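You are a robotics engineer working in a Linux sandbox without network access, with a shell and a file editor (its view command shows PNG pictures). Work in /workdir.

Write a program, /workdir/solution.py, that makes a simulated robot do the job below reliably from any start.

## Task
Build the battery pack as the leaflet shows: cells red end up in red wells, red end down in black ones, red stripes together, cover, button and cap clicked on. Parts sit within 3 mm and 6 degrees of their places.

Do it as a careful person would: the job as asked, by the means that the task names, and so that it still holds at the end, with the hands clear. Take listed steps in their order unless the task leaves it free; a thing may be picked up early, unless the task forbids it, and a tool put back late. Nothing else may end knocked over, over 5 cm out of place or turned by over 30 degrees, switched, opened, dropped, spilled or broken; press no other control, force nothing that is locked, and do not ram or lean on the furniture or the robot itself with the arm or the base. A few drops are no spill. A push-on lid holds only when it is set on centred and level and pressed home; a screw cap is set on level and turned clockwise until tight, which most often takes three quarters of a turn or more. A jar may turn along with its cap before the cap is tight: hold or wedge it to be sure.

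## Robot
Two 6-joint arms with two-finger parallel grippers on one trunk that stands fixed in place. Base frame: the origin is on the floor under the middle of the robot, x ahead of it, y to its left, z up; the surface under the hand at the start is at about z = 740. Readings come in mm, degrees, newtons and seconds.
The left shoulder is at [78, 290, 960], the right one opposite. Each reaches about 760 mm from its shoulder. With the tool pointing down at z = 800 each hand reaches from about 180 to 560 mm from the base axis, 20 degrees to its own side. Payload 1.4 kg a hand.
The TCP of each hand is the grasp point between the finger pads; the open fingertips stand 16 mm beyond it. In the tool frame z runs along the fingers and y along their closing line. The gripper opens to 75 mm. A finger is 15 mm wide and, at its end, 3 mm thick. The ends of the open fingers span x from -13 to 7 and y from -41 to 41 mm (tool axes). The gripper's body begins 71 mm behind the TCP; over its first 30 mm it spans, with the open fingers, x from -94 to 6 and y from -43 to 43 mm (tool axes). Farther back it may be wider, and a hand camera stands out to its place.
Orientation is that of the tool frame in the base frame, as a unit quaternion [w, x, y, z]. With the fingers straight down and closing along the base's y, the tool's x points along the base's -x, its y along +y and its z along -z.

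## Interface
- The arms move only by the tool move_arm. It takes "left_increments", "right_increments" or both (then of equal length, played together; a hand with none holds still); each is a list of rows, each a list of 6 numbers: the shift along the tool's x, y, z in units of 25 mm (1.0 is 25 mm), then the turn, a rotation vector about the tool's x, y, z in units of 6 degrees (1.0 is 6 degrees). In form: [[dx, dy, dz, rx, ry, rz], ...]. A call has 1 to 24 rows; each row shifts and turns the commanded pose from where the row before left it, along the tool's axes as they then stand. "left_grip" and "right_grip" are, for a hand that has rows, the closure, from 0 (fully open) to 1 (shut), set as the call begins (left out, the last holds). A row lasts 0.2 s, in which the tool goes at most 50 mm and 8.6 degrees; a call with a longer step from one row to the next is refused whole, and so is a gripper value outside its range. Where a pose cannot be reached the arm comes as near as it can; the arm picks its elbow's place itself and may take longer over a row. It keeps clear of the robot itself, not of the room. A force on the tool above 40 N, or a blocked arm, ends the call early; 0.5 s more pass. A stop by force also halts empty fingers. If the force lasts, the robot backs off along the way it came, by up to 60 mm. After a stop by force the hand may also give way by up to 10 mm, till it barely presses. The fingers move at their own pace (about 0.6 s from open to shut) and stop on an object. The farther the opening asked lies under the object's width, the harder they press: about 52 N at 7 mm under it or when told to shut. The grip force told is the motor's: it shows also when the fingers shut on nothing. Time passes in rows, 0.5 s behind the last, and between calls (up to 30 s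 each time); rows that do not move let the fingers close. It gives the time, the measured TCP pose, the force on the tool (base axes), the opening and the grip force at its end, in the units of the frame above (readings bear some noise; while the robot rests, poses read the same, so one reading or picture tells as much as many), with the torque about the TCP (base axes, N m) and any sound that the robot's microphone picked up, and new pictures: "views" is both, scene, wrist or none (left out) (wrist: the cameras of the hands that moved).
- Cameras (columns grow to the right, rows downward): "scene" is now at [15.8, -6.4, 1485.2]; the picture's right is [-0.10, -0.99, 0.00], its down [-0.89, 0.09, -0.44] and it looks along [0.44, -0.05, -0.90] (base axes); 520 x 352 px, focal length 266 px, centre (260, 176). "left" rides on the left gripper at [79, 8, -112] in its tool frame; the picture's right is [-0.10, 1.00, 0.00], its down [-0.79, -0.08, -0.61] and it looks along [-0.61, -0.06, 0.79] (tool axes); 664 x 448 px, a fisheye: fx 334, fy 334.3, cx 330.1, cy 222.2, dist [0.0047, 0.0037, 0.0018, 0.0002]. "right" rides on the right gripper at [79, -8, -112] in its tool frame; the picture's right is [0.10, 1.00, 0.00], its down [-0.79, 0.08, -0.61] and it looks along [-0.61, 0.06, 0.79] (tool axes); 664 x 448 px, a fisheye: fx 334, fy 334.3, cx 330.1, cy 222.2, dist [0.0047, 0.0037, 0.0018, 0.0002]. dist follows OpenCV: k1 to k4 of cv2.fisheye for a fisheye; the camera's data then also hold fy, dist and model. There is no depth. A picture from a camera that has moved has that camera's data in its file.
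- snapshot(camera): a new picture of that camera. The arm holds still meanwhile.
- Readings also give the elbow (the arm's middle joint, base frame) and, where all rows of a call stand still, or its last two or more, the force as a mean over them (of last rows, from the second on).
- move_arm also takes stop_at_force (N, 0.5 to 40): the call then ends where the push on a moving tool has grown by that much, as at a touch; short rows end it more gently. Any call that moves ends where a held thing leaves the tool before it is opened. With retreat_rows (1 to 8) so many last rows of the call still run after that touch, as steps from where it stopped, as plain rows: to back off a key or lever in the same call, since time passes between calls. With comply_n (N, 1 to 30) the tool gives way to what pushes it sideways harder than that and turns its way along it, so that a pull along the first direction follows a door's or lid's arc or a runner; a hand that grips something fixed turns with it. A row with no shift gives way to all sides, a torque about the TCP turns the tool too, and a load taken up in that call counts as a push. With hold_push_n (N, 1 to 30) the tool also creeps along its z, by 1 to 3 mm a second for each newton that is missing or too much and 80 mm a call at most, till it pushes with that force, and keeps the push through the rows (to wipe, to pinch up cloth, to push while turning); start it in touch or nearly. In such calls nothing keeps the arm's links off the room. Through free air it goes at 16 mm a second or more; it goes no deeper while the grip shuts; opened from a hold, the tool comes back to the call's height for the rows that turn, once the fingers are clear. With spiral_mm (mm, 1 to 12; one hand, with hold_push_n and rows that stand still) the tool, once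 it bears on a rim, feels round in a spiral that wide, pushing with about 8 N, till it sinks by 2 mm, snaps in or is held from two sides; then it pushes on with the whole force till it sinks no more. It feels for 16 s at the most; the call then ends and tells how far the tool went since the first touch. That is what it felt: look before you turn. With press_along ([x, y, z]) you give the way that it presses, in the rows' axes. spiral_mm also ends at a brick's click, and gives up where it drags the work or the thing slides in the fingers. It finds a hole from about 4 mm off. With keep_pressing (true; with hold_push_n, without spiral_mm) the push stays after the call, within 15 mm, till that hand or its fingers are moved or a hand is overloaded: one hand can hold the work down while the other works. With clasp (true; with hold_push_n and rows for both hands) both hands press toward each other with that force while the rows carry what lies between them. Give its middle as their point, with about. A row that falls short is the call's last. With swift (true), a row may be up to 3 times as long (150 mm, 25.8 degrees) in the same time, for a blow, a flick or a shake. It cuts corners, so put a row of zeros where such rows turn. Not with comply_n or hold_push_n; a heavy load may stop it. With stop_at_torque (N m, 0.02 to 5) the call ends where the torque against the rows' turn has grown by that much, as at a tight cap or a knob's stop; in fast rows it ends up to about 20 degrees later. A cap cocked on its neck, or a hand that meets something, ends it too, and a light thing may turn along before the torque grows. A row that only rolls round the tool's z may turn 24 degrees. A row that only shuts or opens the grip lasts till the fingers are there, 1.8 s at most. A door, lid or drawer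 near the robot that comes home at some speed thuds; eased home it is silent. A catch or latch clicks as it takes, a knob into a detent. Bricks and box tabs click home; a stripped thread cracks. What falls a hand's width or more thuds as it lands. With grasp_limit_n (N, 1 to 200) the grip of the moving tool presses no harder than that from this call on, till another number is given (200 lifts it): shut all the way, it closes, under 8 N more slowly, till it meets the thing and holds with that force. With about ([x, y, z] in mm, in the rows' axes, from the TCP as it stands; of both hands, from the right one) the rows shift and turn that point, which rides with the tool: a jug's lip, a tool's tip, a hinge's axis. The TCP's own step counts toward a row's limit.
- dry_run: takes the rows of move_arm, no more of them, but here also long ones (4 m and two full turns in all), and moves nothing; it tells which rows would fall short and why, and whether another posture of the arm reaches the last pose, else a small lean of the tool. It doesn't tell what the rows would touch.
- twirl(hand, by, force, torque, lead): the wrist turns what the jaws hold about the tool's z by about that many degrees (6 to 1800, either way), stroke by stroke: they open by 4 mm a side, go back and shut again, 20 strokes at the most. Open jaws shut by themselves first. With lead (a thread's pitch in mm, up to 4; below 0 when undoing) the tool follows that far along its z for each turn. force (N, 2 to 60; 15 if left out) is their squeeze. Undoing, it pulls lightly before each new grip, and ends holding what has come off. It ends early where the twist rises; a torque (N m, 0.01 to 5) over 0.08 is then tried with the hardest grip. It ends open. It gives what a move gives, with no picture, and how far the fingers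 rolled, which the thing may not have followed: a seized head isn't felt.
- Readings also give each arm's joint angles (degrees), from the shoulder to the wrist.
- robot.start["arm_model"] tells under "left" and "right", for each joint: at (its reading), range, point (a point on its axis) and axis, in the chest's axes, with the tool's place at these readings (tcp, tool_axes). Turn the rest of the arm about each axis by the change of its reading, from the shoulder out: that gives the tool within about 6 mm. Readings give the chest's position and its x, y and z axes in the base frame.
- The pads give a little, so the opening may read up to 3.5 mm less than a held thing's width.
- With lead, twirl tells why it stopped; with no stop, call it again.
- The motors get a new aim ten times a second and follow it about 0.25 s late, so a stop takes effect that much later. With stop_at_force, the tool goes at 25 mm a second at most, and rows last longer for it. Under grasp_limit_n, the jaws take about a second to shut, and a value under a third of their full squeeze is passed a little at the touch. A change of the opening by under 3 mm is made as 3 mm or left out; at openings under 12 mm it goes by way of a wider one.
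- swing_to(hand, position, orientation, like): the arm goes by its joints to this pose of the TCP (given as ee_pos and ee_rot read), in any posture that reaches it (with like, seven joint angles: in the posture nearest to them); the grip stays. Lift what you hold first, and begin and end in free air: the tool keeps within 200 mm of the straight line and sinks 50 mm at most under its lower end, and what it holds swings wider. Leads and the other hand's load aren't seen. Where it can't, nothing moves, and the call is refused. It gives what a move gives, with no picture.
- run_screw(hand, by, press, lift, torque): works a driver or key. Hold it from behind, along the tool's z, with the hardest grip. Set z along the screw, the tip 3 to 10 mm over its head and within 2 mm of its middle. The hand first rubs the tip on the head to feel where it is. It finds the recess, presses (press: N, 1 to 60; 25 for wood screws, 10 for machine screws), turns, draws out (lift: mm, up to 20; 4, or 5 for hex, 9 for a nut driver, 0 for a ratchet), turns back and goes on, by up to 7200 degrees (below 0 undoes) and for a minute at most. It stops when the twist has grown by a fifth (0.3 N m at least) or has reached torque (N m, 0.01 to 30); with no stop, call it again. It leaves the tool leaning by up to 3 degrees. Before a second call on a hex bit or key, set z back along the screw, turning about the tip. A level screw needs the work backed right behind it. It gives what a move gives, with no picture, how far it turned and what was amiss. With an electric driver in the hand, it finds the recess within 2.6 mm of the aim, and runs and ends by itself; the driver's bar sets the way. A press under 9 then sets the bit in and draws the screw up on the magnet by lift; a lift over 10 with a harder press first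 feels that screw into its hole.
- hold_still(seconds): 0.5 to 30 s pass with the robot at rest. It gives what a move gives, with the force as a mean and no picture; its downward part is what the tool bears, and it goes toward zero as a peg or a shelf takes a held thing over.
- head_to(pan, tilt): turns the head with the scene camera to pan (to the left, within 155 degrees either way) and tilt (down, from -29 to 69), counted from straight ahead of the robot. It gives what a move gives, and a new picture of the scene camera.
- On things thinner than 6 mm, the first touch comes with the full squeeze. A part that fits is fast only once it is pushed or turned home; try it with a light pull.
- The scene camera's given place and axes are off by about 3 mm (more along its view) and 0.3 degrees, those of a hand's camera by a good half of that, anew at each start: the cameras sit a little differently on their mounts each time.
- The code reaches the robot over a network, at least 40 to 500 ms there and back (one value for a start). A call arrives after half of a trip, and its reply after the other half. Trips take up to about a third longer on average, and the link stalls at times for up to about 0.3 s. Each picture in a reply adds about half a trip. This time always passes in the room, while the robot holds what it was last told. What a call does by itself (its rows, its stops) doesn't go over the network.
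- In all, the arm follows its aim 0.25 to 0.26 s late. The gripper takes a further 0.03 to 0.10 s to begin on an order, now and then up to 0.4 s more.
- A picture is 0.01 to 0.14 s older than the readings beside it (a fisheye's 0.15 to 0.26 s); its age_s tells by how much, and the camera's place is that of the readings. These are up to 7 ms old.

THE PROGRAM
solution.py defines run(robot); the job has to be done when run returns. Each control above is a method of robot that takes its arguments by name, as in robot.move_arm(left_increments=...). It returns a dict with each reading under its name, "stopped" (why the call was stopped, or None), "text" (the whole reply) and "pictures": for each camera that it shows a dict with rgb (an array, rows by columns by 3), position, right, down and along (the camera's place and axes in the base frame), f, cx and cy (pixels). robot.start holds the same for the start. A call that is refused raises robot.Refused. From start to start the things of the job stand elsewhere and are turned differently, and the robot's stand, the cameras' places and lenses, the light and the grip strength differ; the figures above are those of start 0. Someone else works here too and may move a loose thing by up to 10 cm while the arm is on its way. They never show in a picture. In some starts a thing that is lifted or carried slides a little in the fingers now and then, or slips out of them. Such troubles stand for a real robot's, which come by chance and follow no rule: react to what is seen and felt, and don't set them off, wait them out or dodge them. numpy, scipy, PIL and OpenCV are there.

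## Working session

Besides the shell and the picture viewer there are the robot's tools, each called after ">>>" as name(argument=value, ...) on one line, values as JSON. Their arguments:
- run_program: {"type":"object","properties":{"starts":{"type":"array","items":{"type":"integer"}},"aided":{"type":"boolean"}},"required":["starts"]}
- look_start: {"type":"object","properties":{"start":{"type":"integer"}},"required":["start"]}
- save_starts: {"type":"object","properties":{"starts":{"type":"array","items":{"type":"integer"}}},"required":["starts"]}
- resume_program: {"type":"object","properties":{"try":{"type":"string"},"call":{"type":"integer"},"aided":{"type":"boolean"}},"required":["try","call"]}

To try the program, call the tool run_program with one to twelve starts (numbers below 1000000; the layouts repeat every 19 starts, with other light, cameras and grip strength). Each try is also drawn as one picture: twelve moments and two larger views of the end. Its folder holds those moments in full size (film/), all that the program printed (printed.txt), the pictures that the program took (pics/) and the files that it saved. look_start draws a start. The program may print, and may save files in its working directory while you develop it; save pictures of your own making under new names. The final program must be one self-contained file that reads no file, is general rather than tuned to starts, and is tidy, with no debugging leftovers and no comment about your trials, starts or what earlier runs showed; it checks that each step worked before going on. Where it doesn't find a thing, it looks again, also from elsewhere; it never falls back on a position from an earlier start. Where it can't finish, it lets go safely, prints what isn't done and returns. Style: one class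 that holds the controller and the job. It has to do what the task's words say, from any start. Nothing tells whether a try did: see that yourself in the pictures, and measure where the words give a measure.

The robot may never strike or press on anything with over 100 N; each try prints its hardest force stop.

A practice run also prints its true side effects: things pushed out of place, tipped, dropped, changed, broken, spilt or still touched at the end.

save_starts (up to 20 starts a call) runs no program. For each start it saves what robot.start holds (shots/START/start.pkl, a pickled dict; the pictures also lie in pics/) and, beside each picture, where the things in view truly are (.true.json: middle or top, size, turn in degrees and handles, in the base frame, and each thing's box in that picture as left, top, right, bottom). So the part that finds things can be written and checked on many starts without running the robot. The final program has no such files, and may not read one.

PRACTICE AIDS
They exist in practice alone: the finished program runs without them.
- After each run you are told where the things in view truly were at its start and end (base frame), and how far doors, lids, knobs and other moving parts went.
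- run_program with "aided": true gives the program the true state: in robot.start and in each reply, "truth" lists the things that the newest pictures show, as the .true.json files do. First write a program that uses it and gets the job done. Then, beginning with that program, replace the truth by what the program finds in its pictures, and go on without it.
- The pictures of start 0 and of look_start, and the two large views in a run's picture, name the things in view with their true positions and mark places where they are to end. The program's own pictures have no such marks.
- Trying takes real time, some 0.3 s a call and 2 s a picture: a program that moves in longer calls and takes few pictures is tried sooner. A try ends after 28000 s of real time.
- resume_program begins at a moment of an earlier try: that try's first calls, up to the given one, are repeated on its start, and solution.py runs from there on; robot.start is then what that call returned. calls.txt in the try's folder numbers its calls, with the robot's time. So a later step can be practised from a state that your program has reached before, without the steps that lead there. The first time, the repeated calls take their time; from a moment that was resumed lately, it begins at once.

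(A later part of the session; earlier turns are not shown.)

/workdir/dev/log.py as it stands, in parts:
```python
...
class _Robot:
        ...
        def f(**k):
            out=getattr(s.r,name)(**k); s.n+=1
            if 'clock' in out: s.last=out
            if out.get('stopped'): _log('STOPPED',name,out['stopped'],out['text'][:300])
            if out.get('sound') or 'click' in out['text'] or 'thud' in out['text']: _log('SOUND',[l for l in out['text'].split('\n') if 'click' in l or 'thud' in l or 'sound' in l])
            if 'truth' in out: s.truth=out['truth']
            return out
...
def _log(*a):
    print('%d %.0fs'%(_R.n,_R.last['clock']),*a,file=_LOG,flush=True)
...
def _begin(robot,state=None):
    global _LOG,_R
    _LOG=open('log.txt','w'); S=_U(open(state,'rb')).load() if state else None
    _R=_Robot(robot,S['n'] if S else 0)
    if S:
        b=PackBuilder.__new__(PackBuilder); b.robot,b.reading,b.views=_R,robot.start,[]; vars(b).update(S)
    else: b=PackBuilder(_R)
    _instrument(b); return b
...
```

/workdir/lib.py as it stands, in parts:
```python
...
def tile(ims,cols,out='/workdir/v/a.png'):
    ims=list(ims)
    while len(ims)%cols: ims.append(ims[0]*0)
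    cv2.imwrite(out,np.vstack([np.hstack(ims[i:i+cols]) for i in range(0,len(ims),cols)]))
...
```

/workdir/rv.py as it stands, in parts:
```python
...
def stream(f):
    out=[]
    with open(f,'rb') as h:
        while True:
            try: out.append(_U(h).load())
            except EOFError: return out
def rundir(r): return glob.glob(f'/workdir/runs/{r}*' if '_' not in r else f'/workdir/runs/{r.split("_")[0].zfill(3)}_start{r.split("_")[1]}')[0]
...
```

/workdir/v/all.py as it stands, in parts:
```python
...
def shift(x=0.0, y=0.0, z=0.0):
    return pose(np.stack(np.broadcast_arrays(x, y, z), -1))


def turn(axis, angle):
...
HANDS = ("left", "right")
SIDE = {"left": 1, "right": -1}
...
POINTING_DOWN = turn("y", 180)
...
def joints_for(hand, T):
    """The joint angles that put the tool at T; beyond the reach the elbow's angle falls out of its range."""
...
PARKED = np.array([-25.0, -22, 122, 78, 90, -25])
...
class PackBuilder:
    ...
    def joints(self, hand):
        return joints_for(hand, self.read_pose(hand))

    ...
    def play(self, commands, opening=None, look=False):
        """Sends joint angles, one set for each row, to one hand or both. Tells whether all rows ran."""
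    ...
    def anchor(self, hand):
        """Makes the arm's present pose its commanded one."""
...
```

```bash
cd /workdir; cat dev/log.py dev/first.py dev/full.py build.sh rv.py lib.py; ls runs; ls runs/012_start0
```

```text
# ======== development harness ========
import pickle as _pk, time as _tm, traceback as _tb, io as _io, glob as _gl, os as _os
np.set_printoptions(suppress=True,precision=1,linewidth=220)
_MODELS={k:v for k,v in list(globals().items()) if isinstance(v,Record) and hasattr(v,'solids')}
_MODELS.update({'F%d'%k:v for k,v in FINGERS.items()}); _MODELS['TRAY_SEAT']=TRAY_SEAT
_MODELS.update({'S%d'%k:v for k,v in enumerate(SEATS)})
_NAME={id(v):k for k,v in _MODELS.items()}
class _P(_pk.Pickler):
    def persistent_id(s,o): return _NAME.get(id(o)) if isinstance(o,Record) else None
    def reducer_override(s,o): return (__import__('types').SimpleNamespace,(),vars(o)) if isinstance(o,Record) else NotImplemented
class _U(_pk.Unpickler):
    def persistent_load(s,k): return _MODELS[k]
    def find_class(s,m,n): return Record if n=='SimpleNamespace' else super().find_class(m,n)
def _dump(o,f,mode='wb'):
    with open(f,mode) as h: _P(h).dump(o)
class _Robot:
    def __init__(s,r,n=0): s.r,s.n,s.start,s.Refused,s.last,s.truth=r,n,r.start,r.Refused,r.start,{}
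    def __getattr__(s,name):
        def f(**k):
            out=getattr(s.r,name)(**k); s.n+=1
            if 'clock' in out: s.last=out
            if out.get('stopped'): _log('STOPPED',name,out['stopped'],out['text'][:300])
            if out.get('sound') or 'click' in out['text'] or 'thud' in out['text']: _log('SOUND',[l for l in out['text'].split('\n') if 'click' in l or 'thud' in l or 'sound' in l])
            if 'truth' in out: s.truth=out['truth']
            return out
        return f
_LOG=None; _R=None
def _log(*a):
    print('%d %.0fs'%(_R.n,_R.last['clock']),*a,file=_LOG,flush=True)
def _instrument(b):
    G=globals(); fits=[]
    def wrap(name,after=None,before=None,obj=None):
        f=getattr(b,name)
        def g(*a,**k):
            c=before(*a,**k) if before else None
            r=f(*a,**k)
            if after: after(r,c,*a,**k)
            return r
        setattr(b,name,g)
    fc=G['find_camera']
    def fc2(*a):
        r=fc(*a); fits.append(r); return r
    G['find_camera']=fc2
    def snap(view,tag):
        _dump(dict(n=view.n,hand=view.hand,tag=tag,view=Record(**{**vars(view),'rgb':int(view.rgb[::7,::7].sum())}),things=[thing(t.model,t.pose) for t in b.things()],truth=_R.truth),'looks.pkl','ab')
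    def look_after(v,c,hand):
        v.n,v.hand=_R.n,hand; arm=b.arms[hand]; f=fits[-1]; msg=''
        if arm.held: msg='held %.2f %s'%(arm.held.support,twist_between(inv(arm.held.grasp.held),arm.held.in_tool))
        _log('  look',hand,'%.2f/%d'%(f.support,f.count),'jump',twist_between(c[0],b.tool(hand)),msg,'cpu %.1f'%(_tm.process_time()-c[1])); snap(v,'look')
    wrap('look',look_after,lambda hand:(b.tool(hand),_tm.process_time()))
    ft=G['fit_things']; last=[None]
    def ft2(*a,**k):
        last[0]=ft(*a,**k); return last[0]
    G['fit_things']=ft2
    def refit_after(r,c,part,view,cov):
        _log('  refit',_NAME[id(part.model)],'%.2f/%d'%(last[0].support,last[0].count),twist_between(c@pose(part.model.middle),last[0].pose@pose(part.model.middle)))
        _dump(dict(n=view.n,hand=view.hand,tag='refit',view=Record(**{**vars(view),'rgb':int(view.rgb[::7,::7].sum())}),things=[thing(t.model,t.pose) for t in b.things(part)]+[thing(part.model,last[0].pose)]),'looks.pkl','ab')
    wrap('refit',refit_after,lambda part,*a:part.pose)
    def glide_after(r,c,hand,*tools,**k): _log('  glide miss',twist_between(tools[-1],b.tool(hand)),'lag',(100*(joints_for(hand,b.arms[hand].command)-b.joints(hand))).round().astype(int),'F',np.array(b.reading[hand+'_ft_force']).round().astype(int))
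    wrap('glide',glide_after)
    def play_after(r,c,commands,*a,**k):
        for h,q in commands.items(): _dump(dict(n=_R.n,hand=h,q0=c[h],rows=q,q1=b.joints(h),held=b.arms[h].held is not None),'plays.pkl','ab')
    wrap('play',play_after,lambda commands,*a,**k:{h:b.joints(h) for h in commands})
    wrap('set_jaws',lambda r,c,hand,o:_log('  jaws %.1f -> %.1f, %.0f N'%(o,b.reading[hand+'_width'],b.reading[hand+'_finger_force'])))
    wrap('travel',lambda r,c,hand,*a,**k:_log('  travel',hand,r) if not r else None)
    wrap('take',lambda r,c,*a:_log(' took',r),lambda part,m:_log('TAKE',part.model.name,m.hand,'grasp',part.model.grasps.index(m.grasp),'w',m.grasp.width,'skew',m.skew,'seats',m.seats,'cost %.1f'%m.cost,apply(inv(b.bench.pose),part.pose[:3,3])))
    wrap('set_down',None,lambda m:_log('SET DOWN',apply(inv(b.bench.pose),m.left[:3,3])))
    wrap('insert',lambda r,c,seat,m:_log(' inserted',r),lambda seat,m:_log('INSERT',SEATS.index(seat)))
    wrap('search',lambda r,c,*a:_log('search: missing',[m.name for m in b.missing()],'cpu %.0f'%(_tm.process_time()-c)),lambda *a:_tm.process_time())
    def save(seat):
        _dump(dict(n=_R.n,arms=b.arms,**{k:getattr(b,k) for k in ('bench','fixtures','furniture','pack','loose','barred')}),'state%d.pkl'%SEATS.index(seat))
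        _log('== seat',SEATS.index(seat),seat.part.name)
    wrap('install',None,save)
def _begin(robot,state=None):
    global _LOG,_R
    _LOG=open('log.txt','w'); S=_U(open(state,'rb')).load() if state else None
    _R=_Robot(robot,S['n'] if S else 0)
    if S:
        b=PackBuilder.__new__(PackBuilder); b.robot,b.reading,b.views=_R,robot.start,[]; vars(b).update(S)
    else: b=PackBuilder(_R)
    _instrument(b); return b
def _report(b):
    for t in b.pack[1:]: _log('final',t.model.name,twist_between(t.seat.place,inv(b.pack[0].pose)@t.pose)[:3])
def run(robot):
    b=_begin(robot)
    try:
        b.find_furniture(); b.search_everywhere()
        for seat in SEATS[:4]: b.install(seat)
    except Exception: _log(_tb.format_exc()); print(_tb.format_exc()[-600:])
    _report(b)
def run(robot):
    b=_begin(robot)
    try: b.build()
    except Exception: _log(_tb.format_exc()); print(_tb.format_exc()[-600:])
    _report(b)
#!/bin/bash
# usage: build.sh [dev files...]  -> solution.py
cd /workdir; cat src/*.py "$@" > solution.py; python -m py_compile solution.py && wc -l solution.py
# viewing a run's looks: rv.py RUN n[:model][,scale] ...
from lib import *
exec(open('/workdir/dev/log.py').read())
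from PIL import Image
def stream(f):
    out=[]
    with open(f,'rb') as h:
        while True:
            try: out.append(_U(h).load())
            except EOFError: return out
def rundir(r): return glob.glob(f'/workdir/runs/{r}*' if '_' not in r else f'/workdir/runs/{r.split("_")[0].zfill(3)}_start{r.split("_")[1]}')[0]
def looks(r):
    d=rundir(r); L={}
    for l in stream(d+'/looks.pkl'): L[l['n']]=l
    return d,L
def get(d,L,n):
    l=L[n]; v=l['view']; files=[f for f in sorted(glob.glob(d+'/pics/*.png'),key=lambda f:int(f.split('/')[-1].split('_')[0])) if 'scene' not in f and '/000_' not in f]; k=sorted(L).index(n)
    if isinstance(v.rgb,np.ndarray): return Record(**vars(v)),l['things']
    for f in files[k:]+files[:k][::-1]:
        rgb=np.array(Image.open(f).convert('RGB'))
        if v.rgb is None or int(rgb[::7,::7].sum())==v.rgb: v.rgb=rgb; return Record(**vars(v)),l['things']
if __name__=='__main__':
    d,L=looks(sys.argv[1]); ims=[]; sc=float(_os.environ.get('SC',2.2)); size=(int(_os.environ.get('W',620)),int(_os.environ.get('H',500)))
    for a in sys.argv[2:]:
        n=int(a.rstrip('r')); v,things=get(d,L,n); hand=v.blockers[:3]; held=v.blockers[3:]; v.blockers=hand
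        parts=held+[t for t in things if hasattr(t.model,'name') or t.model is TRAY]
        tool=hand[2].pose; at=apply(tool,(0,0,float(_os.environ.get('Z',35))))
        ims.append(overlay(v,[] if a.endswith('r') else parts,[t for t in things if t not in parts],sc=sc,size=size if sc>1 else None,at=at,lab=a))
    tile(ims,min(len(ims),int(_os.environ.get('C',3))))
import glob,pickle,time,sys
exec(compile(''.join(open(f).read() for f in sorted(glob.glob('/workdir/src/*.py'))),'/workdir/v/all.py','exec'))
open('/workdir/v/all.py','w').write(''.join(open(f).read() for f in sorted(glob.glob('/workdir/src/*.py'))))
from truth import truth,nest
np.set_printoptions(suppress=True,precision=1,linewidth=200)
def overlay(view,things,others=(),sc=3,size=None,at=None,lab=None):
    im=cv2.resize((255*(view.rgb[...,::-1]/255.)**.75).astype('u1'),None,fx=sc,fy=sc,interpolation=cv2.INTER_CUBIC)
    if len(things):
        e=expected_edges(view,things,others,most=3000)
        for p in e.pixels: cv2.circle(im,tuple(np.round(((p+.5)*sc-.5)*4).astype(int)),3,(255,0,255),-1,cv2.LINE_AA,2)
    if size:
        c=(project(view,apply(things[0].pose,things[0].model.middle) if at is None else np.array(at,float))*sc).astype(int)
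        im=cv2.getRectSubPix(im,size,(float(c[0]),float(c[1])))
    im=im[::-1,::-1].copy() if view.dist is not None else im
    if lab is not None: cv2.putText(im,str(lab),(3,14),0,.5,(0,0,0),3); cv2.putText(im,str(lab),(3,14),0,.5,(0,255,255))
    return im
def tile(ims,cols,out='/workdir/v/a.png'):
    ims=list(ims)
    while len(ims)%cols: ims.append(ims[0]*0)
    cv2.imwrite(out,np.vstack([np.hstack(ims[i:i+cols]) for i in range(0,len(ims),cols)]))
def survey_data(s):
    D=pickle.load(open(glob.glob(f'/workdir/runs/0{"09" if s<10 else "10"}_start{s}/survey.pkl')[0],'rb'))
    for v in D['V']: v.blockers=hand_things(v.tool,v.opening)
    D['scene'].blockers=[]
    D['fix']=D['bench']@inv(shift(*nest(s),752)@turn('z',-90))   # true frame -> frame of the run
    return D
002_start1
003_start10
004_start12
004_start5
005_start8
006_start8
007_start8
008_start1
008_start10
008_start2
009_start0
009_start1
009_start2
009_start3
009_start4
009_start5
009_start6
009_start7
009_start8
009_start9
010_start10
010_start11
010_start12
010_start13
010_start14
010_start15
010_start16
010_start17
010_start18
011_start0
012_start0
calls.txt
film
film.png
log.txt
looks.pkl
pics
plays.pkl
printed.txt
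solution.py
state0.pkl
state1.pkl
state2.pkl
state3.pkl
```

```bash
cd /workdir; cat runs/012_start0/log.txt | cut -c1-200 | sed -n 1,140p; tail -30 runs/012_start0/calls.txt | cut -c1-220
```

```text
3 9s   look left 0.80/886 jump [-2.3 -5.   5.1 -1.6 -1.5  2.1]  cpu 0.7
4 12s   look left 0.77/582 jump [ 0.7 -0.9 -0.  -0.2 -0.  -0.1]  cpu 0.2
5 15s   look left 0.82/700 jump [ 0.9  0.7 -0.1  0.2  0.3 -0.3]  cpu 0.3
6 18s   look left 0.79/856 jump [ 0.5 -0.1  0.5  0.4 -0.3 -0.1]  cpu 0.3
7 21s   look left 0.73/513 jump [-0.7  1.2  0.3  0.   0.1  0.4]  cpu 0.2
8 24s   look left 0.76/692 jump [ 0.5 -0.6 -0.5 -0.1  0.1  0. ]  cpu 0.2
9 27s   look left 0.81/715 jump [-0.9 -0.2 -0.  -0.1 -0.2 -0.1]  cpu 0.2
11 35s   look right 0.77/920 jump [-1.9 -3.2  5.4  1.6  2.4 -4.4]  cpu 0.7
12 38s   look right 0.82/499 jump [ 0.3 -2.  -1.5 -0.   0.4 -0. ]  cpu 0.2
13 41s   look right 0.86/814 jump [ 5.2 -0.8  1.   0.  -0.5  0.3]  cpu 0.3
14 44s   look right 0.87/366 jump [ 0.5  1.   1.9 -0.2 -0.4 -0.1]  cpu 0.2
15 47s   look right 0.81/313 jump [-1.4 -1.1 -1.   0.   0.2 -0.1]  cpu 0.2
16 50s   look right 0.75/664 jump [ 0.6  0.4 -0.3  0.1  0.3 -0.1]  cpu 0.2
17 53s   look right 0.61/895 jump [ 0.7 -0.5 -0.6  0.2 -0.1  0.3]  cpu 0.3
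17 53s search: missing [] cpu 29
17 53s == seat 0 cradle
17 53s TAKE cradle left grasp 4 w 48 skew 0 seats True cost 3.4 [-137.9   29.3   -0.1]
19 90s   look left 0.74/522 jump [-0.6  1.   0.4  0.1  0.1  0.2]  cpu 0.2
19 90s   refit CRADLE 0.73/575 [-0.2  0.2  0.2 -0.1  0.   0.1]
20 92s   glide miss [-0.3  1.1 -2.   0.  -0.1  0.1] lag [ 23  38 -17  24 -23  22] F [-1  1  1]
20 92s   look left 0.82/414 jump [-0.2 -0.  -0.   0.  -0.1 -0.1]  cpu 0.2
20 92s   refit CRADLE 0.72/555 [-0.  -0.2 -0.1 -0.  -0.1 -0.2]
21 94s   glide miss [ 1.5 -1.   0.8 -0.2 -0.4  0.1] lag [ 13  44 -36  -7  -3  13] F [-3  2  1]
22 96s   jaws 0.0 -> 47.1, 52 N
23 98s   glide miss [-0.5  1.3 -2.2  0.3  0.2 -0.4] lag [ 15 -64 -45  32   5  29] F [-1  0 -1]
23 98s   look left 0.80/317 jump [-0.5 -0.5 -0.3  0.   0.1 -0.1] held 0.67 [ 1.7 -0.1  0.2  0.2  0.5  0. ] cpu 0.5
23 98s  took True
23 98s INSERT 0
24 102s   look left 0.82/209 jump [ 0.6  0.   0.5 -0.1 -0.1  0.2] held 0.76 [ 1.8 -0.1 -0.   0.3  0.4 -0. ] cpu 0.4
24 102s   refit TRAY 0.75/61 [ 0.1 -0.   0.1  0.1 -0.   0.2]
25 104s   glide miss [ 2.1  0.  -1.8  0.1 -0.2  0. ] lag [ 27 -12  15 -35   0  32] F [ 0  0 -1]
25 104s   look left 0.82/226 jump [-0.2 -0.1 -0.   0.   0.   0. ] held 0.76 [ 1.8 -0.1 -0.1  0.3  0.4 -0.1] cpu 0.3
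25 104s   refit TRAY 0.77/71 [-0.  -0.   0.   0.   0.  -0.1]
26 107s   glide miss [ 0.1  0.3  3.8 -0.2 -0.2  0. ] lag [ 18 104  -1 -37 -17   4] F [1 0 4]
26 107s   look left 0.78/255 jump [ 0.  -0.4 -0.1  0.  -0.1 -0.2] held 0.75 [ 1.7 -0.1 -0.   0.3  0.3 -0. ] cpu 0.4
28 110s   jaws 56.0 -> 56.1, 0 N
29 112s   glide miss [ 0.4  0.3 -0.8  0.2  0.2  0.1] lag [ -9 -78  20 -11 -16 -27] F [-1 -1  0]
29 112s   look left 0.52/682 jump [-0.1  0.3 -0.  -0.   0.1  0. ]  cpu 0.3
29 112s   refit CRADLE 0.76/538 [ 1.7  1.7 -0.5 -0.   0.4  0.1]
29 112s  inserted True
29 112s == seat 1 cell
29 112s TAKE cell left grasp 3 w 18 skew 0 seats True cost 0.4 [-138.9 -143.    -0.1]
30 116s   look left 0.84/791 jump [ 0.1  1.   0.7 -0.1  0.   0.2]  cpu 0.2
30 116s   refit CELL 0.81/168 [ 0.3  0.5 -0.6 -0.8 -0.3 -0.1]
31 118s   glide miss [-0.4  2.1 -0.8  0.2 -0.1  0. ] lag [ 12  55  -4 -25 -30  -1] F [0 0 0]
31 118s   look left 0.82/706 jump [-0.7 -0.2 -0.   0.   0.  -0.2]  cpu 0.2
31 118s   refit CELL 0.76/166 [ 0.1 -0.  -0.3 -0.2  0.  -0.1]
32 120s   glide miss [-1.3  2.2 -0.6  0.4  0.3  0.1] lag [-10  34  28 -80 -25  13] F [-1  2  1]
33 121s   jaws 0.0 -> 16.8, 52 N
34 124s   glide miss [-0.8  0.7  0.4  0.3 -0.  -0.3] lag [-13 -22 -41  10 -28   7] F [0 0 0]
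34 124s   look left 0.81/542 jump [ 0.3 -0.1 -0.1 -0.   0.   0. ] held 0.69 [-2.8 -0.7  0.8  0.6 -0.1 -0.2] cpu 0.4
34 124s  took True
34 124s INSERT 1
35 127s   look left 0.72/966 jump [ 0.7  0.1  0.7  0.1  0.2 -0.2] held 0.70 [-2.7 -0.9  1.1  0.8  0.3 -0.1] cpu 0.4
35 127s   refit CRADLE 0.85/522 [-0.4  0.2  0.2 -0.1 -0.1 -0.1]
36 130s   glide miss [-1.3  0.4 -4.4  0.3  0.3 -0.3] lag [  7 -70   1  -4  19  39] F [ 2 -1  0]
36 130s   look left 0.75/888 jump [ 0.3  1.3 -0.3 -0.   0.   0.3] held 0.69 [-2.9 -0.9  1.5  0.8  0.3 -0.1] cpu 0.4
36 130s   refit CRADLE 0.86/481 [-0.2  0.2  0.1 -0.  -0.  -0. ]
37 133s   glide miss [-0.3 -0.7 -1.4  0.2 -0.  -0. ] lag [ -2   7  56 -42 -14   5] F [ 1 -1  0]
37 133s   look left 0.71/852 jump [ 0.8 -1.3 -0.3 -0.2 -0.  -0.1] held 0.68 [-5.2 -1.   2.6  0.8 -1.5 -0.1] cpu 0.4
39 135s   jaws 26.0 -> 25.8, 0 N
40 138s   glide miss [ 0.8  0.5 -0.7  0.2  0.2 -0. ] lag [  0 -77  16  -8   0  -3] F [1 0 0]
40 138s   look left 0.70/1023 jump [-0.7 -0.6 -0.2  0.1 -0.  -0.1]  cpu 0.2
40 138s   refit CELL 0.79/160 [-0.  -1.1 -2.8 -0.9  0.3  0.1]
40 138s  inserted True
40 138s == seat 2 cell
40 138s TAKE cell left grasp 9 w 18 skew 0 seats True cost 0.8 [-189.9 -101.6   64.4]
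41 141s   look left 0.86/496 jump [-0.9 -0.3 -0.   0.1 -0.3 -0. ]  cpu 0.2
41 141s   refit CELL 0.65/114 [-0.4 -0.4 -0.4 -0.5  0.8 -0.6]
42 144s   glide miss [ 0.2  1.3 -1.2  0.3 -0.2 -0.1] lag [-12  29  13  -8 -44   5] F [ 0 -1  1]
42 144s   look left 0.89/398 jump [-0.2 -0.2 -0.1 -0.1 -0.  -0. ]  cpu 0.2
42 144s   refit CELL 0.68/116 [-0.  -0.  -0.  -0.  -0.2  0.1]
43 146s   glide miss [-0.4  0.5 -1.4  0.2 -0.  -0.4] lag [  7  18  22 -15 -24  54] F [0 0 1]
44 147s   jaws 0.0 -> 16.8, 52 N
45 149s   glide miss [-0.1  1.  -0.9  0.3  0.2 -0.1] lag [  5 -59 -33  24 -13  41] F [ 1  0 -1]
45 149s   look left 0.81/529 jump [ 0.3  0.4 -0.2 -0.   0.   0.2] held 0.70 [-1.6 -0.3 -2.2  0.3 -1.4  0. ] cpu 0.3
45 149s  took True
45 149s INSERT 2
46 155s   look left 0.61/826 jump [ 2.7  0.  -0.4  0.2  0.3 -0. ] held 0.60 [-0.1 -0.  -4.3 -0.6 -0.5  0.1] cpu 0.6
46 155s   refit CRADLE 0.83/276 [-0.  -0.8 -0.2  0.1 -0.   0.3]
47 158s   glide miss [ 0.   1.5 -3.   0.4 -0.   0.1] lag [ 18 -19   1 -12 -45  15] F [1 0 0]
47 158s   look left 0.61/869 jump [-0.6 -0.1  0.1 -0.1 -0.1  0.1] held 0.58 [-1.  -0.1 -3.   0.9 -1.4 -0.3] cpu 0.6
47 158s   refit CRADLE 0.84/297 [-0.1 -0.3 -0.3  0.1 -0.   0.1]
48 161s   glide miss [-0.2  0.8 -2.2  0.   0.1  0. ] lag [22 30 -1 -3 22 24] F [ 4 -3  0]
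48 161s   look left 0.59/826 jump [-0.6 -1.2  0.5 -0.   0.1 -0. ] held 0.61 [-1.7 -0.1 -2.3  1.4 -3.1 -0.4] cpu 0.6
50 164s   jaws 26.0 -> 25.8, 0 N
51 166s   glide miss [ 0.4  0.7 -0.7  0.3  0.1 -0. ] lag [-11 -70   6  -6 -29 -12] F [-1  0 -1]
51 166s   look left 0.67/1014 jump [-0.6 -0.5 -0.8  0.1  0.  -0.1]  cpu 0.4
51 166s   refit CELL 0.78/112 [-0.7 -1.5 -3.  -1.2  1.  -0.4]
51 166s  inserted True
51 166s == seat 3 cell
51 166s TAKE cell left grasp 3 w 18 skew 0 seats True cost 0.8 [-287.9    6.1    0. ]
52 171s   look left 0.79/963 jump [-0.4 -0.7  0.4  0.1 -0.1  0. ]  cpu 0.2
52 171s   refit CELL 0.83/171 [ 0.3  0.2 -0.7 -0.5 -0.7  0. ]
53 174s   glide miss [-0.5 -0.9 -1.6  0.2 -0.  -0.1] lag [-43  21  16  -3 -43 -35] F [0 0 1]
53 174s   look left 0.78/910 jump [ 0.1 -0.  -0.2  0.1 -0.1 -0. ]  cpu 0.2
53 174s   refit CELL 0.77/165 [ 0.3 -0.3 -0.2  0.1  0.1  0. ]
54 176s   glide miss [ 0.3  0.1 -1.8  0.3  0.1 -0.2] lag [-26  -6  18 -30 -39  16] F [-1 -1  0]
55 177s   jaws 0.0 -> 16.8, 52 N
56 179s   glide miss [ 0.5 -0.  -0.4  0.2  0.3 -0. ] lag [-13 -73   5   2 -14  16] F [ 0  0 -2]
56 179s   look left 0.77/929 jump [-0.2  0.1 -0.  -0.1  0.1  0. ] held 0.71 [-0.9  0.2 -0.8 -0.3  0.2  0.1] cpu 0.3
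56 179s  took True
56 179s INSERT 3
58 186s   look left 0.60/1003 jump [ 1.8  0.2 -0.3  0.1  0.1  0.1] held 0.65 [ 4.7 -1.  -3.8  0.8  4.7 -0.2] cpu 0.7
58 186s   refit CRADLE 0.83/383 [-0.2 -0.4  0.   0.   0.1 -0.1]
59 189s   glide miss [ 0.7  1.1 -3.6  0.5  0.1 -0.3] lag [-11 -99  78 -68 -37  23] F [ 2 -1  0]
59 189s   look left 0.61/998 jump [-1.5 -1.8  0.1 -0.   0.  -0.2] held 0.66 [ 6.6 -0.7 -5.5  0.7  5.8 -0.2] cpu 0.6
59 189s   refit CRADLE 0.82/368 [-0.  -0.2  0.1 -0.   0.  -0. ]
60 193s   glide miss [ 0.6  0.9 12.4  0.   0.1  0.1] lag [   2  101  212 -294   -6   28] F [ 2 -2  7]
60 193s   look left 0.65/994 jump [-0.4  0.6  0.8 -0.1 -0.2  0. ] held 0.65 [ 6.9 -0.7 -5.9  0.7  5.8 -0.2] cpu 0.6
62 196s   jaws 26.0 -> 25.8, 0 N
63 198s   glide miss [ 0.3  0.4 -1.5  0.4 -0.1 -0.1] lag [-24 -59 -31  34 -54 -12] F [ 0  0 -1]
63 198s   look left 0.70/1092 jump [-0.2  0.5 -0.5  0.   0.1 -0. ]  cpu 0.2
63 198s   refit CELL 0.83/96 [-0.2 -0.3 -0.7 -2.4  0.8  0.6]
63 198s  inserted True
63 198s final cradle [-1.6  1.6 -0.5]
63 198s final cell [-0.   1.3 -3.4]
63 198s final cell [-0.9  2.  -3.6]
63 198s final cell [-0.1  1.  -1.2]
34 123.5 s move_arm
35 127.0 s move_arm
36 129.5 s move_arm
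37 132.6 s move_arm
38 134.2 s move_arm
39 135.3 s move_arm
40 137.8 s move_arm
41 141.3 s move_arm
42 143.6 s move_arm
43 145.7 s move_arm
44 146.9 s move_arm
45 149.1 s move_arm
46 154.9 s move_arm
47 157.6 s move_arm
48 161.2 s move_arm
49 162.9 s move_arm
50 164.1 s move_arm
51 166.5 s move_arm
52 171.3 s move_arm
53 173.5 s move_arm
54 175.6 s move_arm
55 176.8 s move_arm
56 179.1 s move_arm
57 185.3 s move_arm
58 186.3 s move_arm
59 189.1 s move_arm
60 192.6 s move_arm
61 194.6 s move_arm
62 195.8 s move_arm
63 198.1 s move_arm
```

View /workdir/runs/012_start0/film.png

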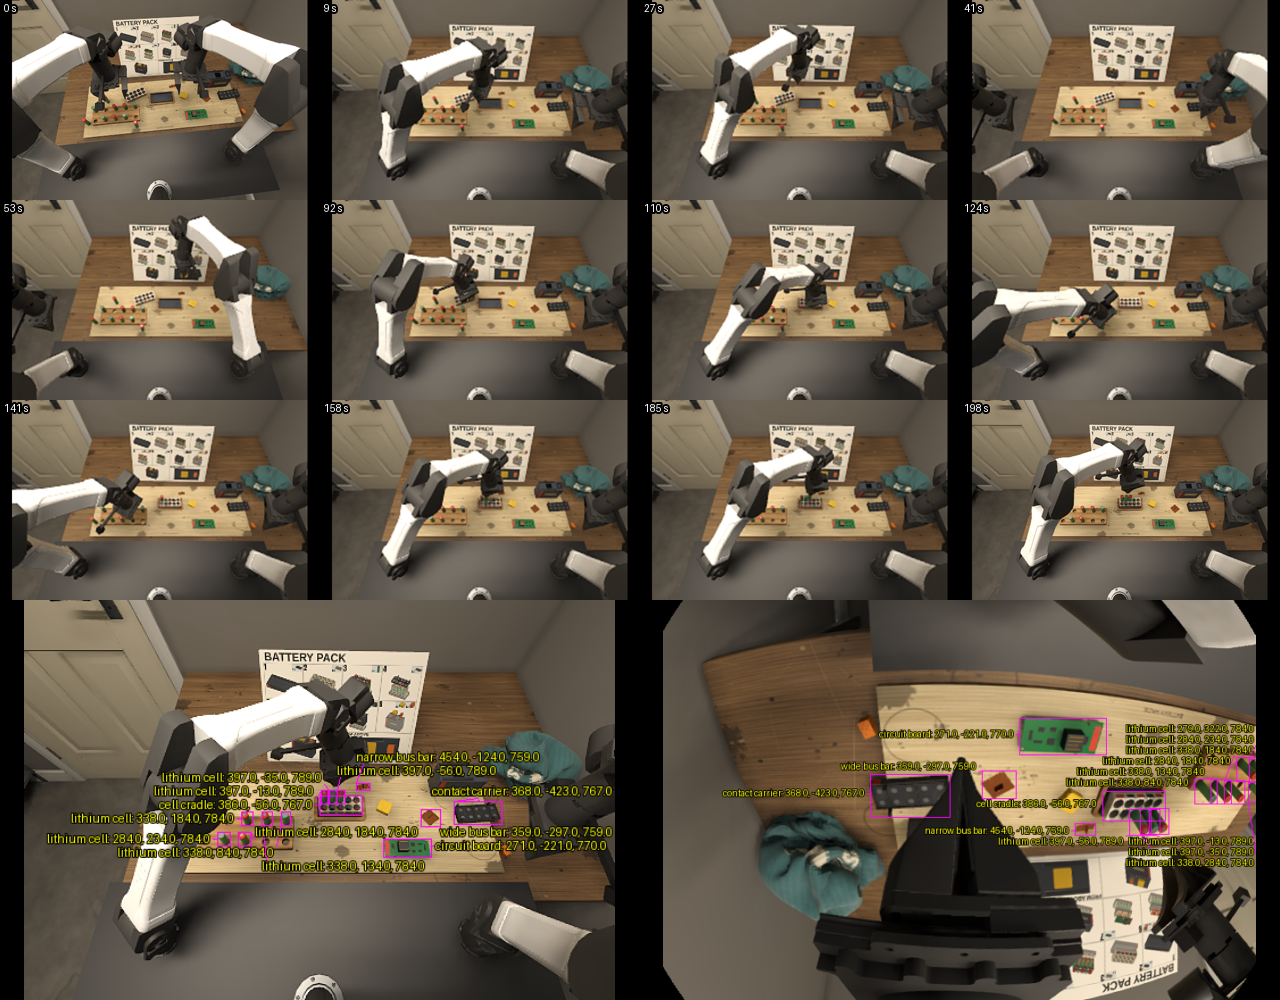

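```bash
cd /workdir; cat > jl.py <<'E'
from rv import *
d=rundir(sys.argv[1]); P=stream(d+'/plays.pkl')
np.set_printoptions(suppress=True,precision=2,linewidth=220)
for hand in HANDS:
    pp=[p for p in P if p['hand']==hand]
    ims=[]
    for j in range(6):
        im=np.full((300,420,3),255,'u1')
        for g in np.arange(-1,1.01,.25): cv2.line(im,(0,int(150-g*130)),(420,int(150-g*130)),(220,220,220) if g else (0,0,0))
        cv2.line(im,(210,0),(210,300),(0,0,0))
        for p in pp:
            rows=np.vstack([p['q0'],p['rows']]); lag=rows[-1,j]-p['q1'][j]
            # final monotone run of the command
            dd=np.diff(rows[1:,j]) if len(rows)>2 else np.array([p['q1'][j]-p['q0'][j]])
            s=np.sign(dd[-1]); run=0
            for x in dd[::-1]:
                if np.sign(x)!=s: break
                run+=x
            x=210+np.sign(run)*60*np.log10(1+abs(run)*10)
            cv2.circle(im,(int(x),int(150-lag*130)),3,(0,0,255) if p['held'] else (255,0,0),-1)
            cv2.putText(im,str(p['n']),(int(x)+3,int(150-lag*130)),0,.3,(0,0,0))
        cv2.putText(im,'%s j%d'%(hand,j+1),(3,14),0,.5,(0,0,0)); ims.append(im)
    tile(ims,3,'v/%s.png'%hand)
E
python jl.py 12_0
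```

```text
(no output)
```

View /workdir/v/left.png

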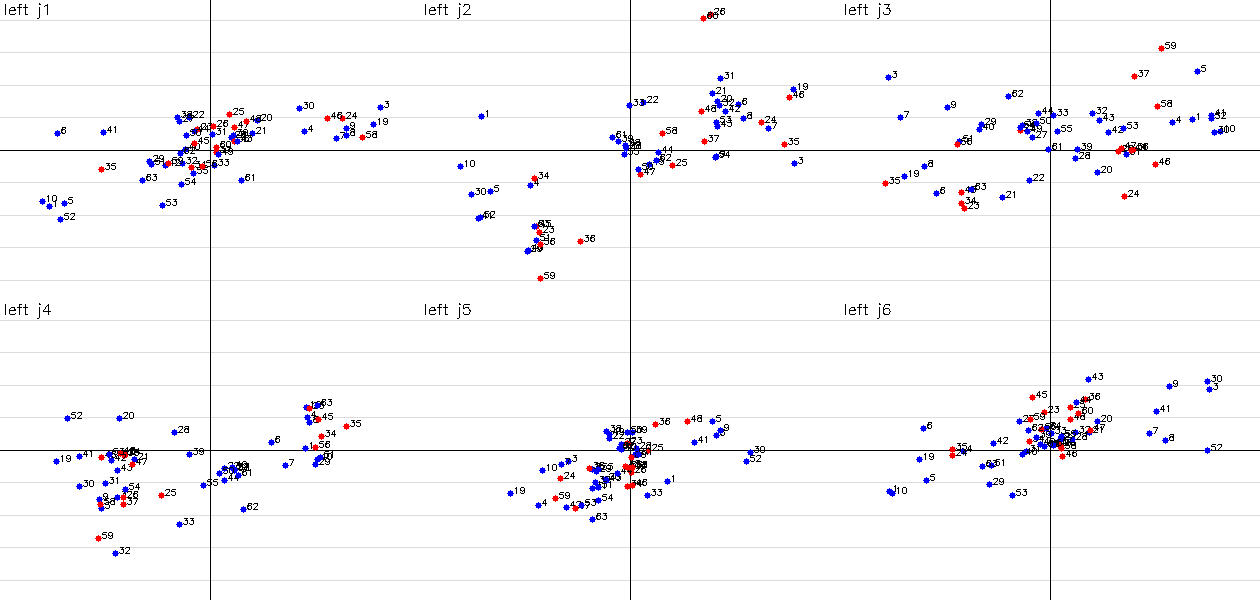

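```bash
cd /workdir; cat > dev/dither.py <<'E'
def run(robot):
    b=_begin(robot); np.set_printoptions(precision=2)
    b.play({hand: np.linspace(b.joints(hand), PARKED, 9)[1:] for hand in HANDS})
    rng=np.random.default_rng(1); out=[]
    def lag(h): return joints_for(h,b.arms[h].command)-b.joints(h)
    def both(f): b.play({h:f(h) for h in HANDS})
    def degauss(q,amp,n,hold=1):
        k=np.arange(n); a=np.linspace(amp,0.25*amp,n)*(-1.0)**k
        return np.vstack([q+np.repeat(a,hold)[:,None]*np.array([.6,.9,.8,1,.6,.7]),q])
    Q={h:joints_for(h,shift(400,SIDE[h]*200,930)@POINTING_DOWN) for h in HANDS}
    both(lambda h:np.linspace(b.joints(h),Q[h],10)[1:])
    for rep in range(2):
        for i in range(3):
            both(lambda h:degauss(Q[h],1.2,8)); _log('pre' if rep==0 else 'anchored',[(100*lag(h)).round().astype(int) for h in HANDS])
        if rep==0:
            for h in HANDS: b.anchor(h)
    for name,args in (('8x1',(1.2,8,1)),('12x1',(1.2,12,1)),('6x2',(1.0,6,2)),('8x1big',(1.8,8,1))):
        for i in range(5):
            d=rng.normal(size=6)*1.0
            both(lambda h:degauss(Q[h]+d,*args)); _log(name,[(100*lag(h)).round().astype(int) for h in HANDS])
    q0={h:b.joints(h) for h in HANDS}; c0={h:joints_for(h,b.arms[h].command) for h in HANDS}
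    for x in list(np.arange(0.15,1.6,.15))+list(np.arange(1.35,-.7,-.15)):
        both(lambda h:(c0[h]+x)[None]); _log('ramp %.2f'%x,[(100*(b.joints(h)-c0[h])).round().astype(int) for h in HANDS])
    for p,yaw,lean in (((330,200,900),0,0),((500,200,900),0,0),((500,200,900),60,20),((400,200,900),-50,-20),((400,330,900),0,30)):
        Q={h:joints_for(h,shift(p[0],SIDE[h]*p[1],p[2]+20)@turn('z',SIDE[h]*yaw)@turn('y',-lean)@POINTING_DOWN) for h in HANDS}
        both(lambda h:np.vstack([np.linspace(b.joints(h),Q[h],10)[1:],degauss(Q[h],1.2,10)])); _log(p,yaw,lean,[(100*lag(h)).round().astype(int) for h in HANDS])
        both(lambda h:-degauss(-Q[h],1.2,10)); _log(p,yaw,lean,[(100*lag(h)).round().astype(int) for h in HANDS])
E
./build.sh dev/log.py dev/dither.py
```

```text
1722 solution.py
```

>>> run_program(starts=[0], aided=true)

```text
start 0: the program ran to its end; ended at 145 s after 65 calls; force stops 0; side effects: none; picture: runs/013_start0/film.png
truly, at the start (base frame, mm): cell cradle middle [415.0, 82.0, 764.0], turned -69.0 degrees; lithium cell middle [243.0, 83.0, 784.0], turned -112.0 degrees; lithium cell middle [338.0, 84.0, 784.0], turned -90.0 degrees; lithium cell middle [284.0, 134.0, 784.0], turned -90.0 degrees; lithium cell middle [338.0, 134.0, 784.0], turned -90.0 degrees; lithium cell middle [284.0, 184.0, 784.0], turned -90.0 degrees; lithium cell middle [338.0, 184.0, 784.0], turned -90.0 degrees; lithium cell middle [284.0, 234.0, 784.0], turned -90.0 degrees; lithium cell middle [392.0, 232.0, 784.0], turned 177.0 degrees; lithium cell middle [279.0, 322.0, 784.0], turned -103.0 degrees; lithium cell middle [338.0, 284.0, 784.0], turned -90.0 degrees; contact carrier middle [368.0, -423.0, 767.0], turned 94.0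 degrees; narrow bus bar middle [454.0, -124.0, 759.0], turned -172.0 degrees; wide bus bar middle [529.0, -396.0, 747.0], turned -144.0 degrees; wide bus bar middle [359.0, -297.0, 759.0], turned -54.0 degrees; circuit board middle [271.0, -221.0, 770.0], turned -90.0 degrees
truly, at the end (base frame, mm): cell cradle middle [415.0, 82.0, 764.0], turned -69.0 degrees; lithium cell middle [243.0, 83.0, 784.0], turned -112.0 degrees; lithium cell middle [338.0, 84.0, 784.0], turned -90.0 degrees; lithium cell middle [284.0, 134.0, 784.0], turned -90.0 degrees; lithium cell middle [338.0, 134.0, 784.0], turned -90.0 degrees; lithium cell middle [284.0, 184.0, 784.0], turned -90.0 degrees; lithium cell middle [338.0, 184.0, 784.0], turned -90.0 degrees; lithium cell middle [284.0, 234.0, 784.0], turned -90.0 degrees; lithium cell middle [392.0, 232.0, 784.0], turned 177.0 degrees; lithium cell middle [279.0, 322.0, 784.0], turned -103.0 degrees; lithium cell middle [338.0, 284.0, 784.0], turned -90.0 degrees; contact carrier middle [368.0, -423.0, 767.0], turned 94.0 degrees; narrow bus bar middle [454.0, -124.0, 759.0], turned -172.0 degrees; wide bus bar middle [529.0, -396.0, 747.0], turned -144.0 degrees; wide bus bar middle [359.0, -297.0, 759.0], turned -54.0 degrees; circuit board middle [271.0, -221.0, 770.0], turned -90.0 degrees
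```

```bash
cd /workdir; sed 's/array//g' runs/013_start0/log.txt
```

```text
3 8s pre [([-21, -16,  22, -26, -30, -32]), ([ -4,  41, -53,  20, -14, -15])]
4 10s pre [([-11, -14,  38,  -8, -28,   1]), ([18,  6, -6,  0,  0,  7])]
5 13s pre [([ -6, -28,  33, -19,  -8,   6]), ([ -5,  20, -62,  25, -19,   6])]
8 17s anchored [([  5,  11, -51,  40,   0,   5]), ([-5, 11, -2,  3, -3, 18])]
9 20s anchored [([ -9,   7, -27,  -6,  -5,  -9]), ([-17,  14,  -2,  21,  -9,  -5])]
10 23s anchored [([ -2, -14,  16, -16,  -8,  10]), ([ -1,   0, -18,   4,  -8,  -1])]
11 25s 8x1 [([  1, -17,  35, -10,   1,   0]), ([ 12,   4, -10,   4,   4,  11])]
12 28s 8x1 [([ -3,  13, -50,  30,   1,  14]), ([  0, -27,  23, -13,   4,   6])]
13 30s 8x1 [([  2, -17,  10, -12,  -4,  12]), ([ 12, -11,  17, -10,   4,  11])]
14 33s 8x1 [([  2, -35, -10,   5,  -4,   9]), ([  8,  -5,  39,  -5, -10,  -6])]
15 36s 8x1 [([-23,  12, -13,  15, -18,  -5]), ([ -2,  -9, -26,  17,   2,  -7])]
16 39s 12x1 [([ 22,   0,   4, -15,   0,  13]), ([ 3, -6, 17, -8,  8,  6])]
17 42s 12x1 [([ -8,  15, -17,   9, -17,   8]), ([ -1,  13, -28,  39,   3,  14])]
18 46s 12x1 [([-16,   8,  -2,   5,   0,  -2]), ([ 6, -5,  0,  5,  3,  9])]
19 49s 12x1 [([  9, -16,  22, -20,   4,  25]), ([ 4, -1, 26,  5, -7,  9])]
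20 53s 12x1 [([ -3, -29,  -2,  10,  -5,  -7]), ([  1,  17, -20,  20,   8,   7])]
21 56s 6x2 [([ 4, -9, 31,  4,  2, -2]), ([ -4, -16,  21,  -3,  -3,   1])]
22 59s 6x2 [([ -1, -38,  32,   9,  11,  -8]), ([ -3,  -7, -10,  10, -23,   2])]
23 63s 6x2 [([ -9, -14, -19,  28, -12,  16]), ([ -5,  -5,  -5,   3, -22, -15])]
24 66s 6x2 [([ -4, -21,  -1,  46,   9,  -9]), ([-12,  -2,  -6,  38, -16,   6])]
25 70s 6x2 [([ -5,   0, -27,  52,  -9, -12]), ([-3, -9, 22, 15,  2,  1])]
26 73s 8x1big [([-19,  11, -19,  18,  -6,   1]), ([ 15, -31,  53, -20,   8,  12])]
27 76s 8x1big [([-1, -7, 19, 20,  5,  6]), ([  2,  11, -19,  34, -17,  10])]
28 79s 8x1big [([  7, -43,  50, -18,  -5, -15]), ([ 20,  -7,  -7,  35, -14,  -3])]
29 82s 8x1big [([ -5,   6, -18,  -8,  15,  -3]), ([-9, -4, -4, 33,  3,  4])]
30 85s 8x1big [([-17, -23,  31, -38,   5,   1]), ([ 5, -3, 18, -6, 18, 22])]
31 86s ramp 0.15 [([ 8, 18,  1, 11, -5,  2]), ([14, 15, -8, 23, -5, -4])]
32 87s ramp 0.30 [([24, 24, 14, 36, 30, 18]), ([21,  3, 26,  3,  6, 27])]
33 88s ramp 0.45 [([25, 29, 36, 49, 43, 19]), ([43, 22, 66, 19, 21, 25])]
34 89s ramp 0.60 [([52, 30, 55, 49, 73, 46]), ([56, 46, 39, 44, 15, 37])]
35 90s ramp 0.75 [([69, 75, 50, 80, 76, 63]), ([75, 52, 55, 70, 60, 45])]
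36 91s ramp 0.90 [([ 82,  69, 117,  59,  88,  75]), ([83, 63, 69, 82, 62, 77])]
37 92s ramp 1.05 [([ 91,  74, 110,  75,  96,  85]), ([80, 83, 81, 98, 60, 85])]
38 93s ramp 1.20 [([101, 102, 115, 115,  99,  95]), ([112,  94, 117,  88, 108, 106])]
39 94s ramp 1.35 [([127,  98, 121, 108, 123, 122]), ([110, 114, 127, 116, 103, 115])]
40 95s ramp 1.50 [([120, 122, 135, 137, 104, 114]), ([143, 130, 133, 141, 135, 150])]
41 96s ramp 1.35 [([107, 137, 125, 131, 104, 124]), ([143, 148, 115, 155, 143, 150])]
42 97s ramp 1.20 [([116, 138, 128, 116, 107, 121]), ([129, 137, 113, 113, 123, 146])]
43 98s ramp 1.05 [([110, 142, 116, 125, 107, 116]), ([111, 121, 125,  92, 120, 129])]
44 99s ramp 0.90 [([ 95, 110, 104,  78,  86, 100]), ([ 96, 122,  93, 101, 126, 137])]
45 100s ramp 0.75 [([ 89, 114,  66, 102,  90,  94]), ([ 63, 128,  74,  87,  76,  79])]
46 101s ramp 0.60 [([ 81, 109,  61,  69,  66,  98]), ([ 65, 101,  73,  57,  81,  81])]
47 102s ramp 0.45 [([63, 89, 62, 63, 62, 80]), ([ 66, 109,  18,  82,  87,  83])]
48 103s ramp 0.30 [([39, 82, 24, 58, 53, 56]), ([66, 93, 28, 63, 82, 82])]
49 104s ramp 0.15 [([ 30,  75, -11,  24,  38,  59]), ([31, 68, 22, 26, 54, 71])]
50 105s ramp 0.00 [([ 10,  46, -22,  15,  28,  27]), ([-1, 26, 16, -7, 17, -7])]
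51 106s ramp -0.15 [([  4,  38, -28,  12,   9,  21]), ([ 1, 19, -9, -8, 26, -5])]
52 107s ramp -0.30 [([  8,  32, -35, -12,   7,  25]), ([ -5,  10, -29, -15,  24, -10])]
53 108s ramp -0.45 [([-22,  15, -43, -25,  -7,  -4]), ([-38,   1, -25, -35, -29, -20])]
54 109s ramp -0.60 [([-52, -23, -62, -47, -34, -22]), ([-33, -28, -49, -51, -23, -14])]
55 114s (330, 200, 900) 0 0 [([ 24, -22,  12,  -1,   3,   1]), ([-16,  -2,  -7,  20,  -4, -16])]
56 117s (330, 200, 900) 0 0 [([  7, -10,  11, -12,   3, -16]), ([ -9,  -4,   7,  -7, -11,  -9])]
57 119s (500, 200, 900) 0 0 [([ -133,  1011, -1655,   700,   -13,  -156]), ([ -119,   963, -1597,   810,    -5,  -142])]
58 123s (500, 200, 900) 0 0 [([  -94,   993, -1660,   711,   -10,  -117]), ([  -99,   933, -1562,   796,     9,  -122])]
59 127s (500, 200, 900) 60 20 [([-133,  426, -494,   66,  -12, -144]), ([-121,  417, -445,   22,   -1, -127])]
60 130s (500, 200, 900) 60 20 [([-124,  444, -543,   88,  -10, -110]), ([-121,  384, -445,    5,  -17, -135])]
62 136s (400, 200, 900) -50 -20 [([ -112,   555,  -836,   396,   -72, -1019]), ([ -111,   552,  -786,   398,  -108, -1302])]
63 137s (400, 200, 900) -50 -20 [([ -119,   586,  -934,   416,   -58, -1009]), ([ -117,   549,  -837,   408,   -89, -1309])]
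64 142s (400, 330, 900) 0 30 [([ -365,  1300, -1100,   124,  -837,  -868]), ([ -520,  1507, -1236,   128, -1130, -1196])]
65 145s (400, 330, 900) 0 30 [([ -351,  1272, -1128,   143,  -821,  -835]), ([ -499,  1485, -1259,   156, -1111, -1158])]
```

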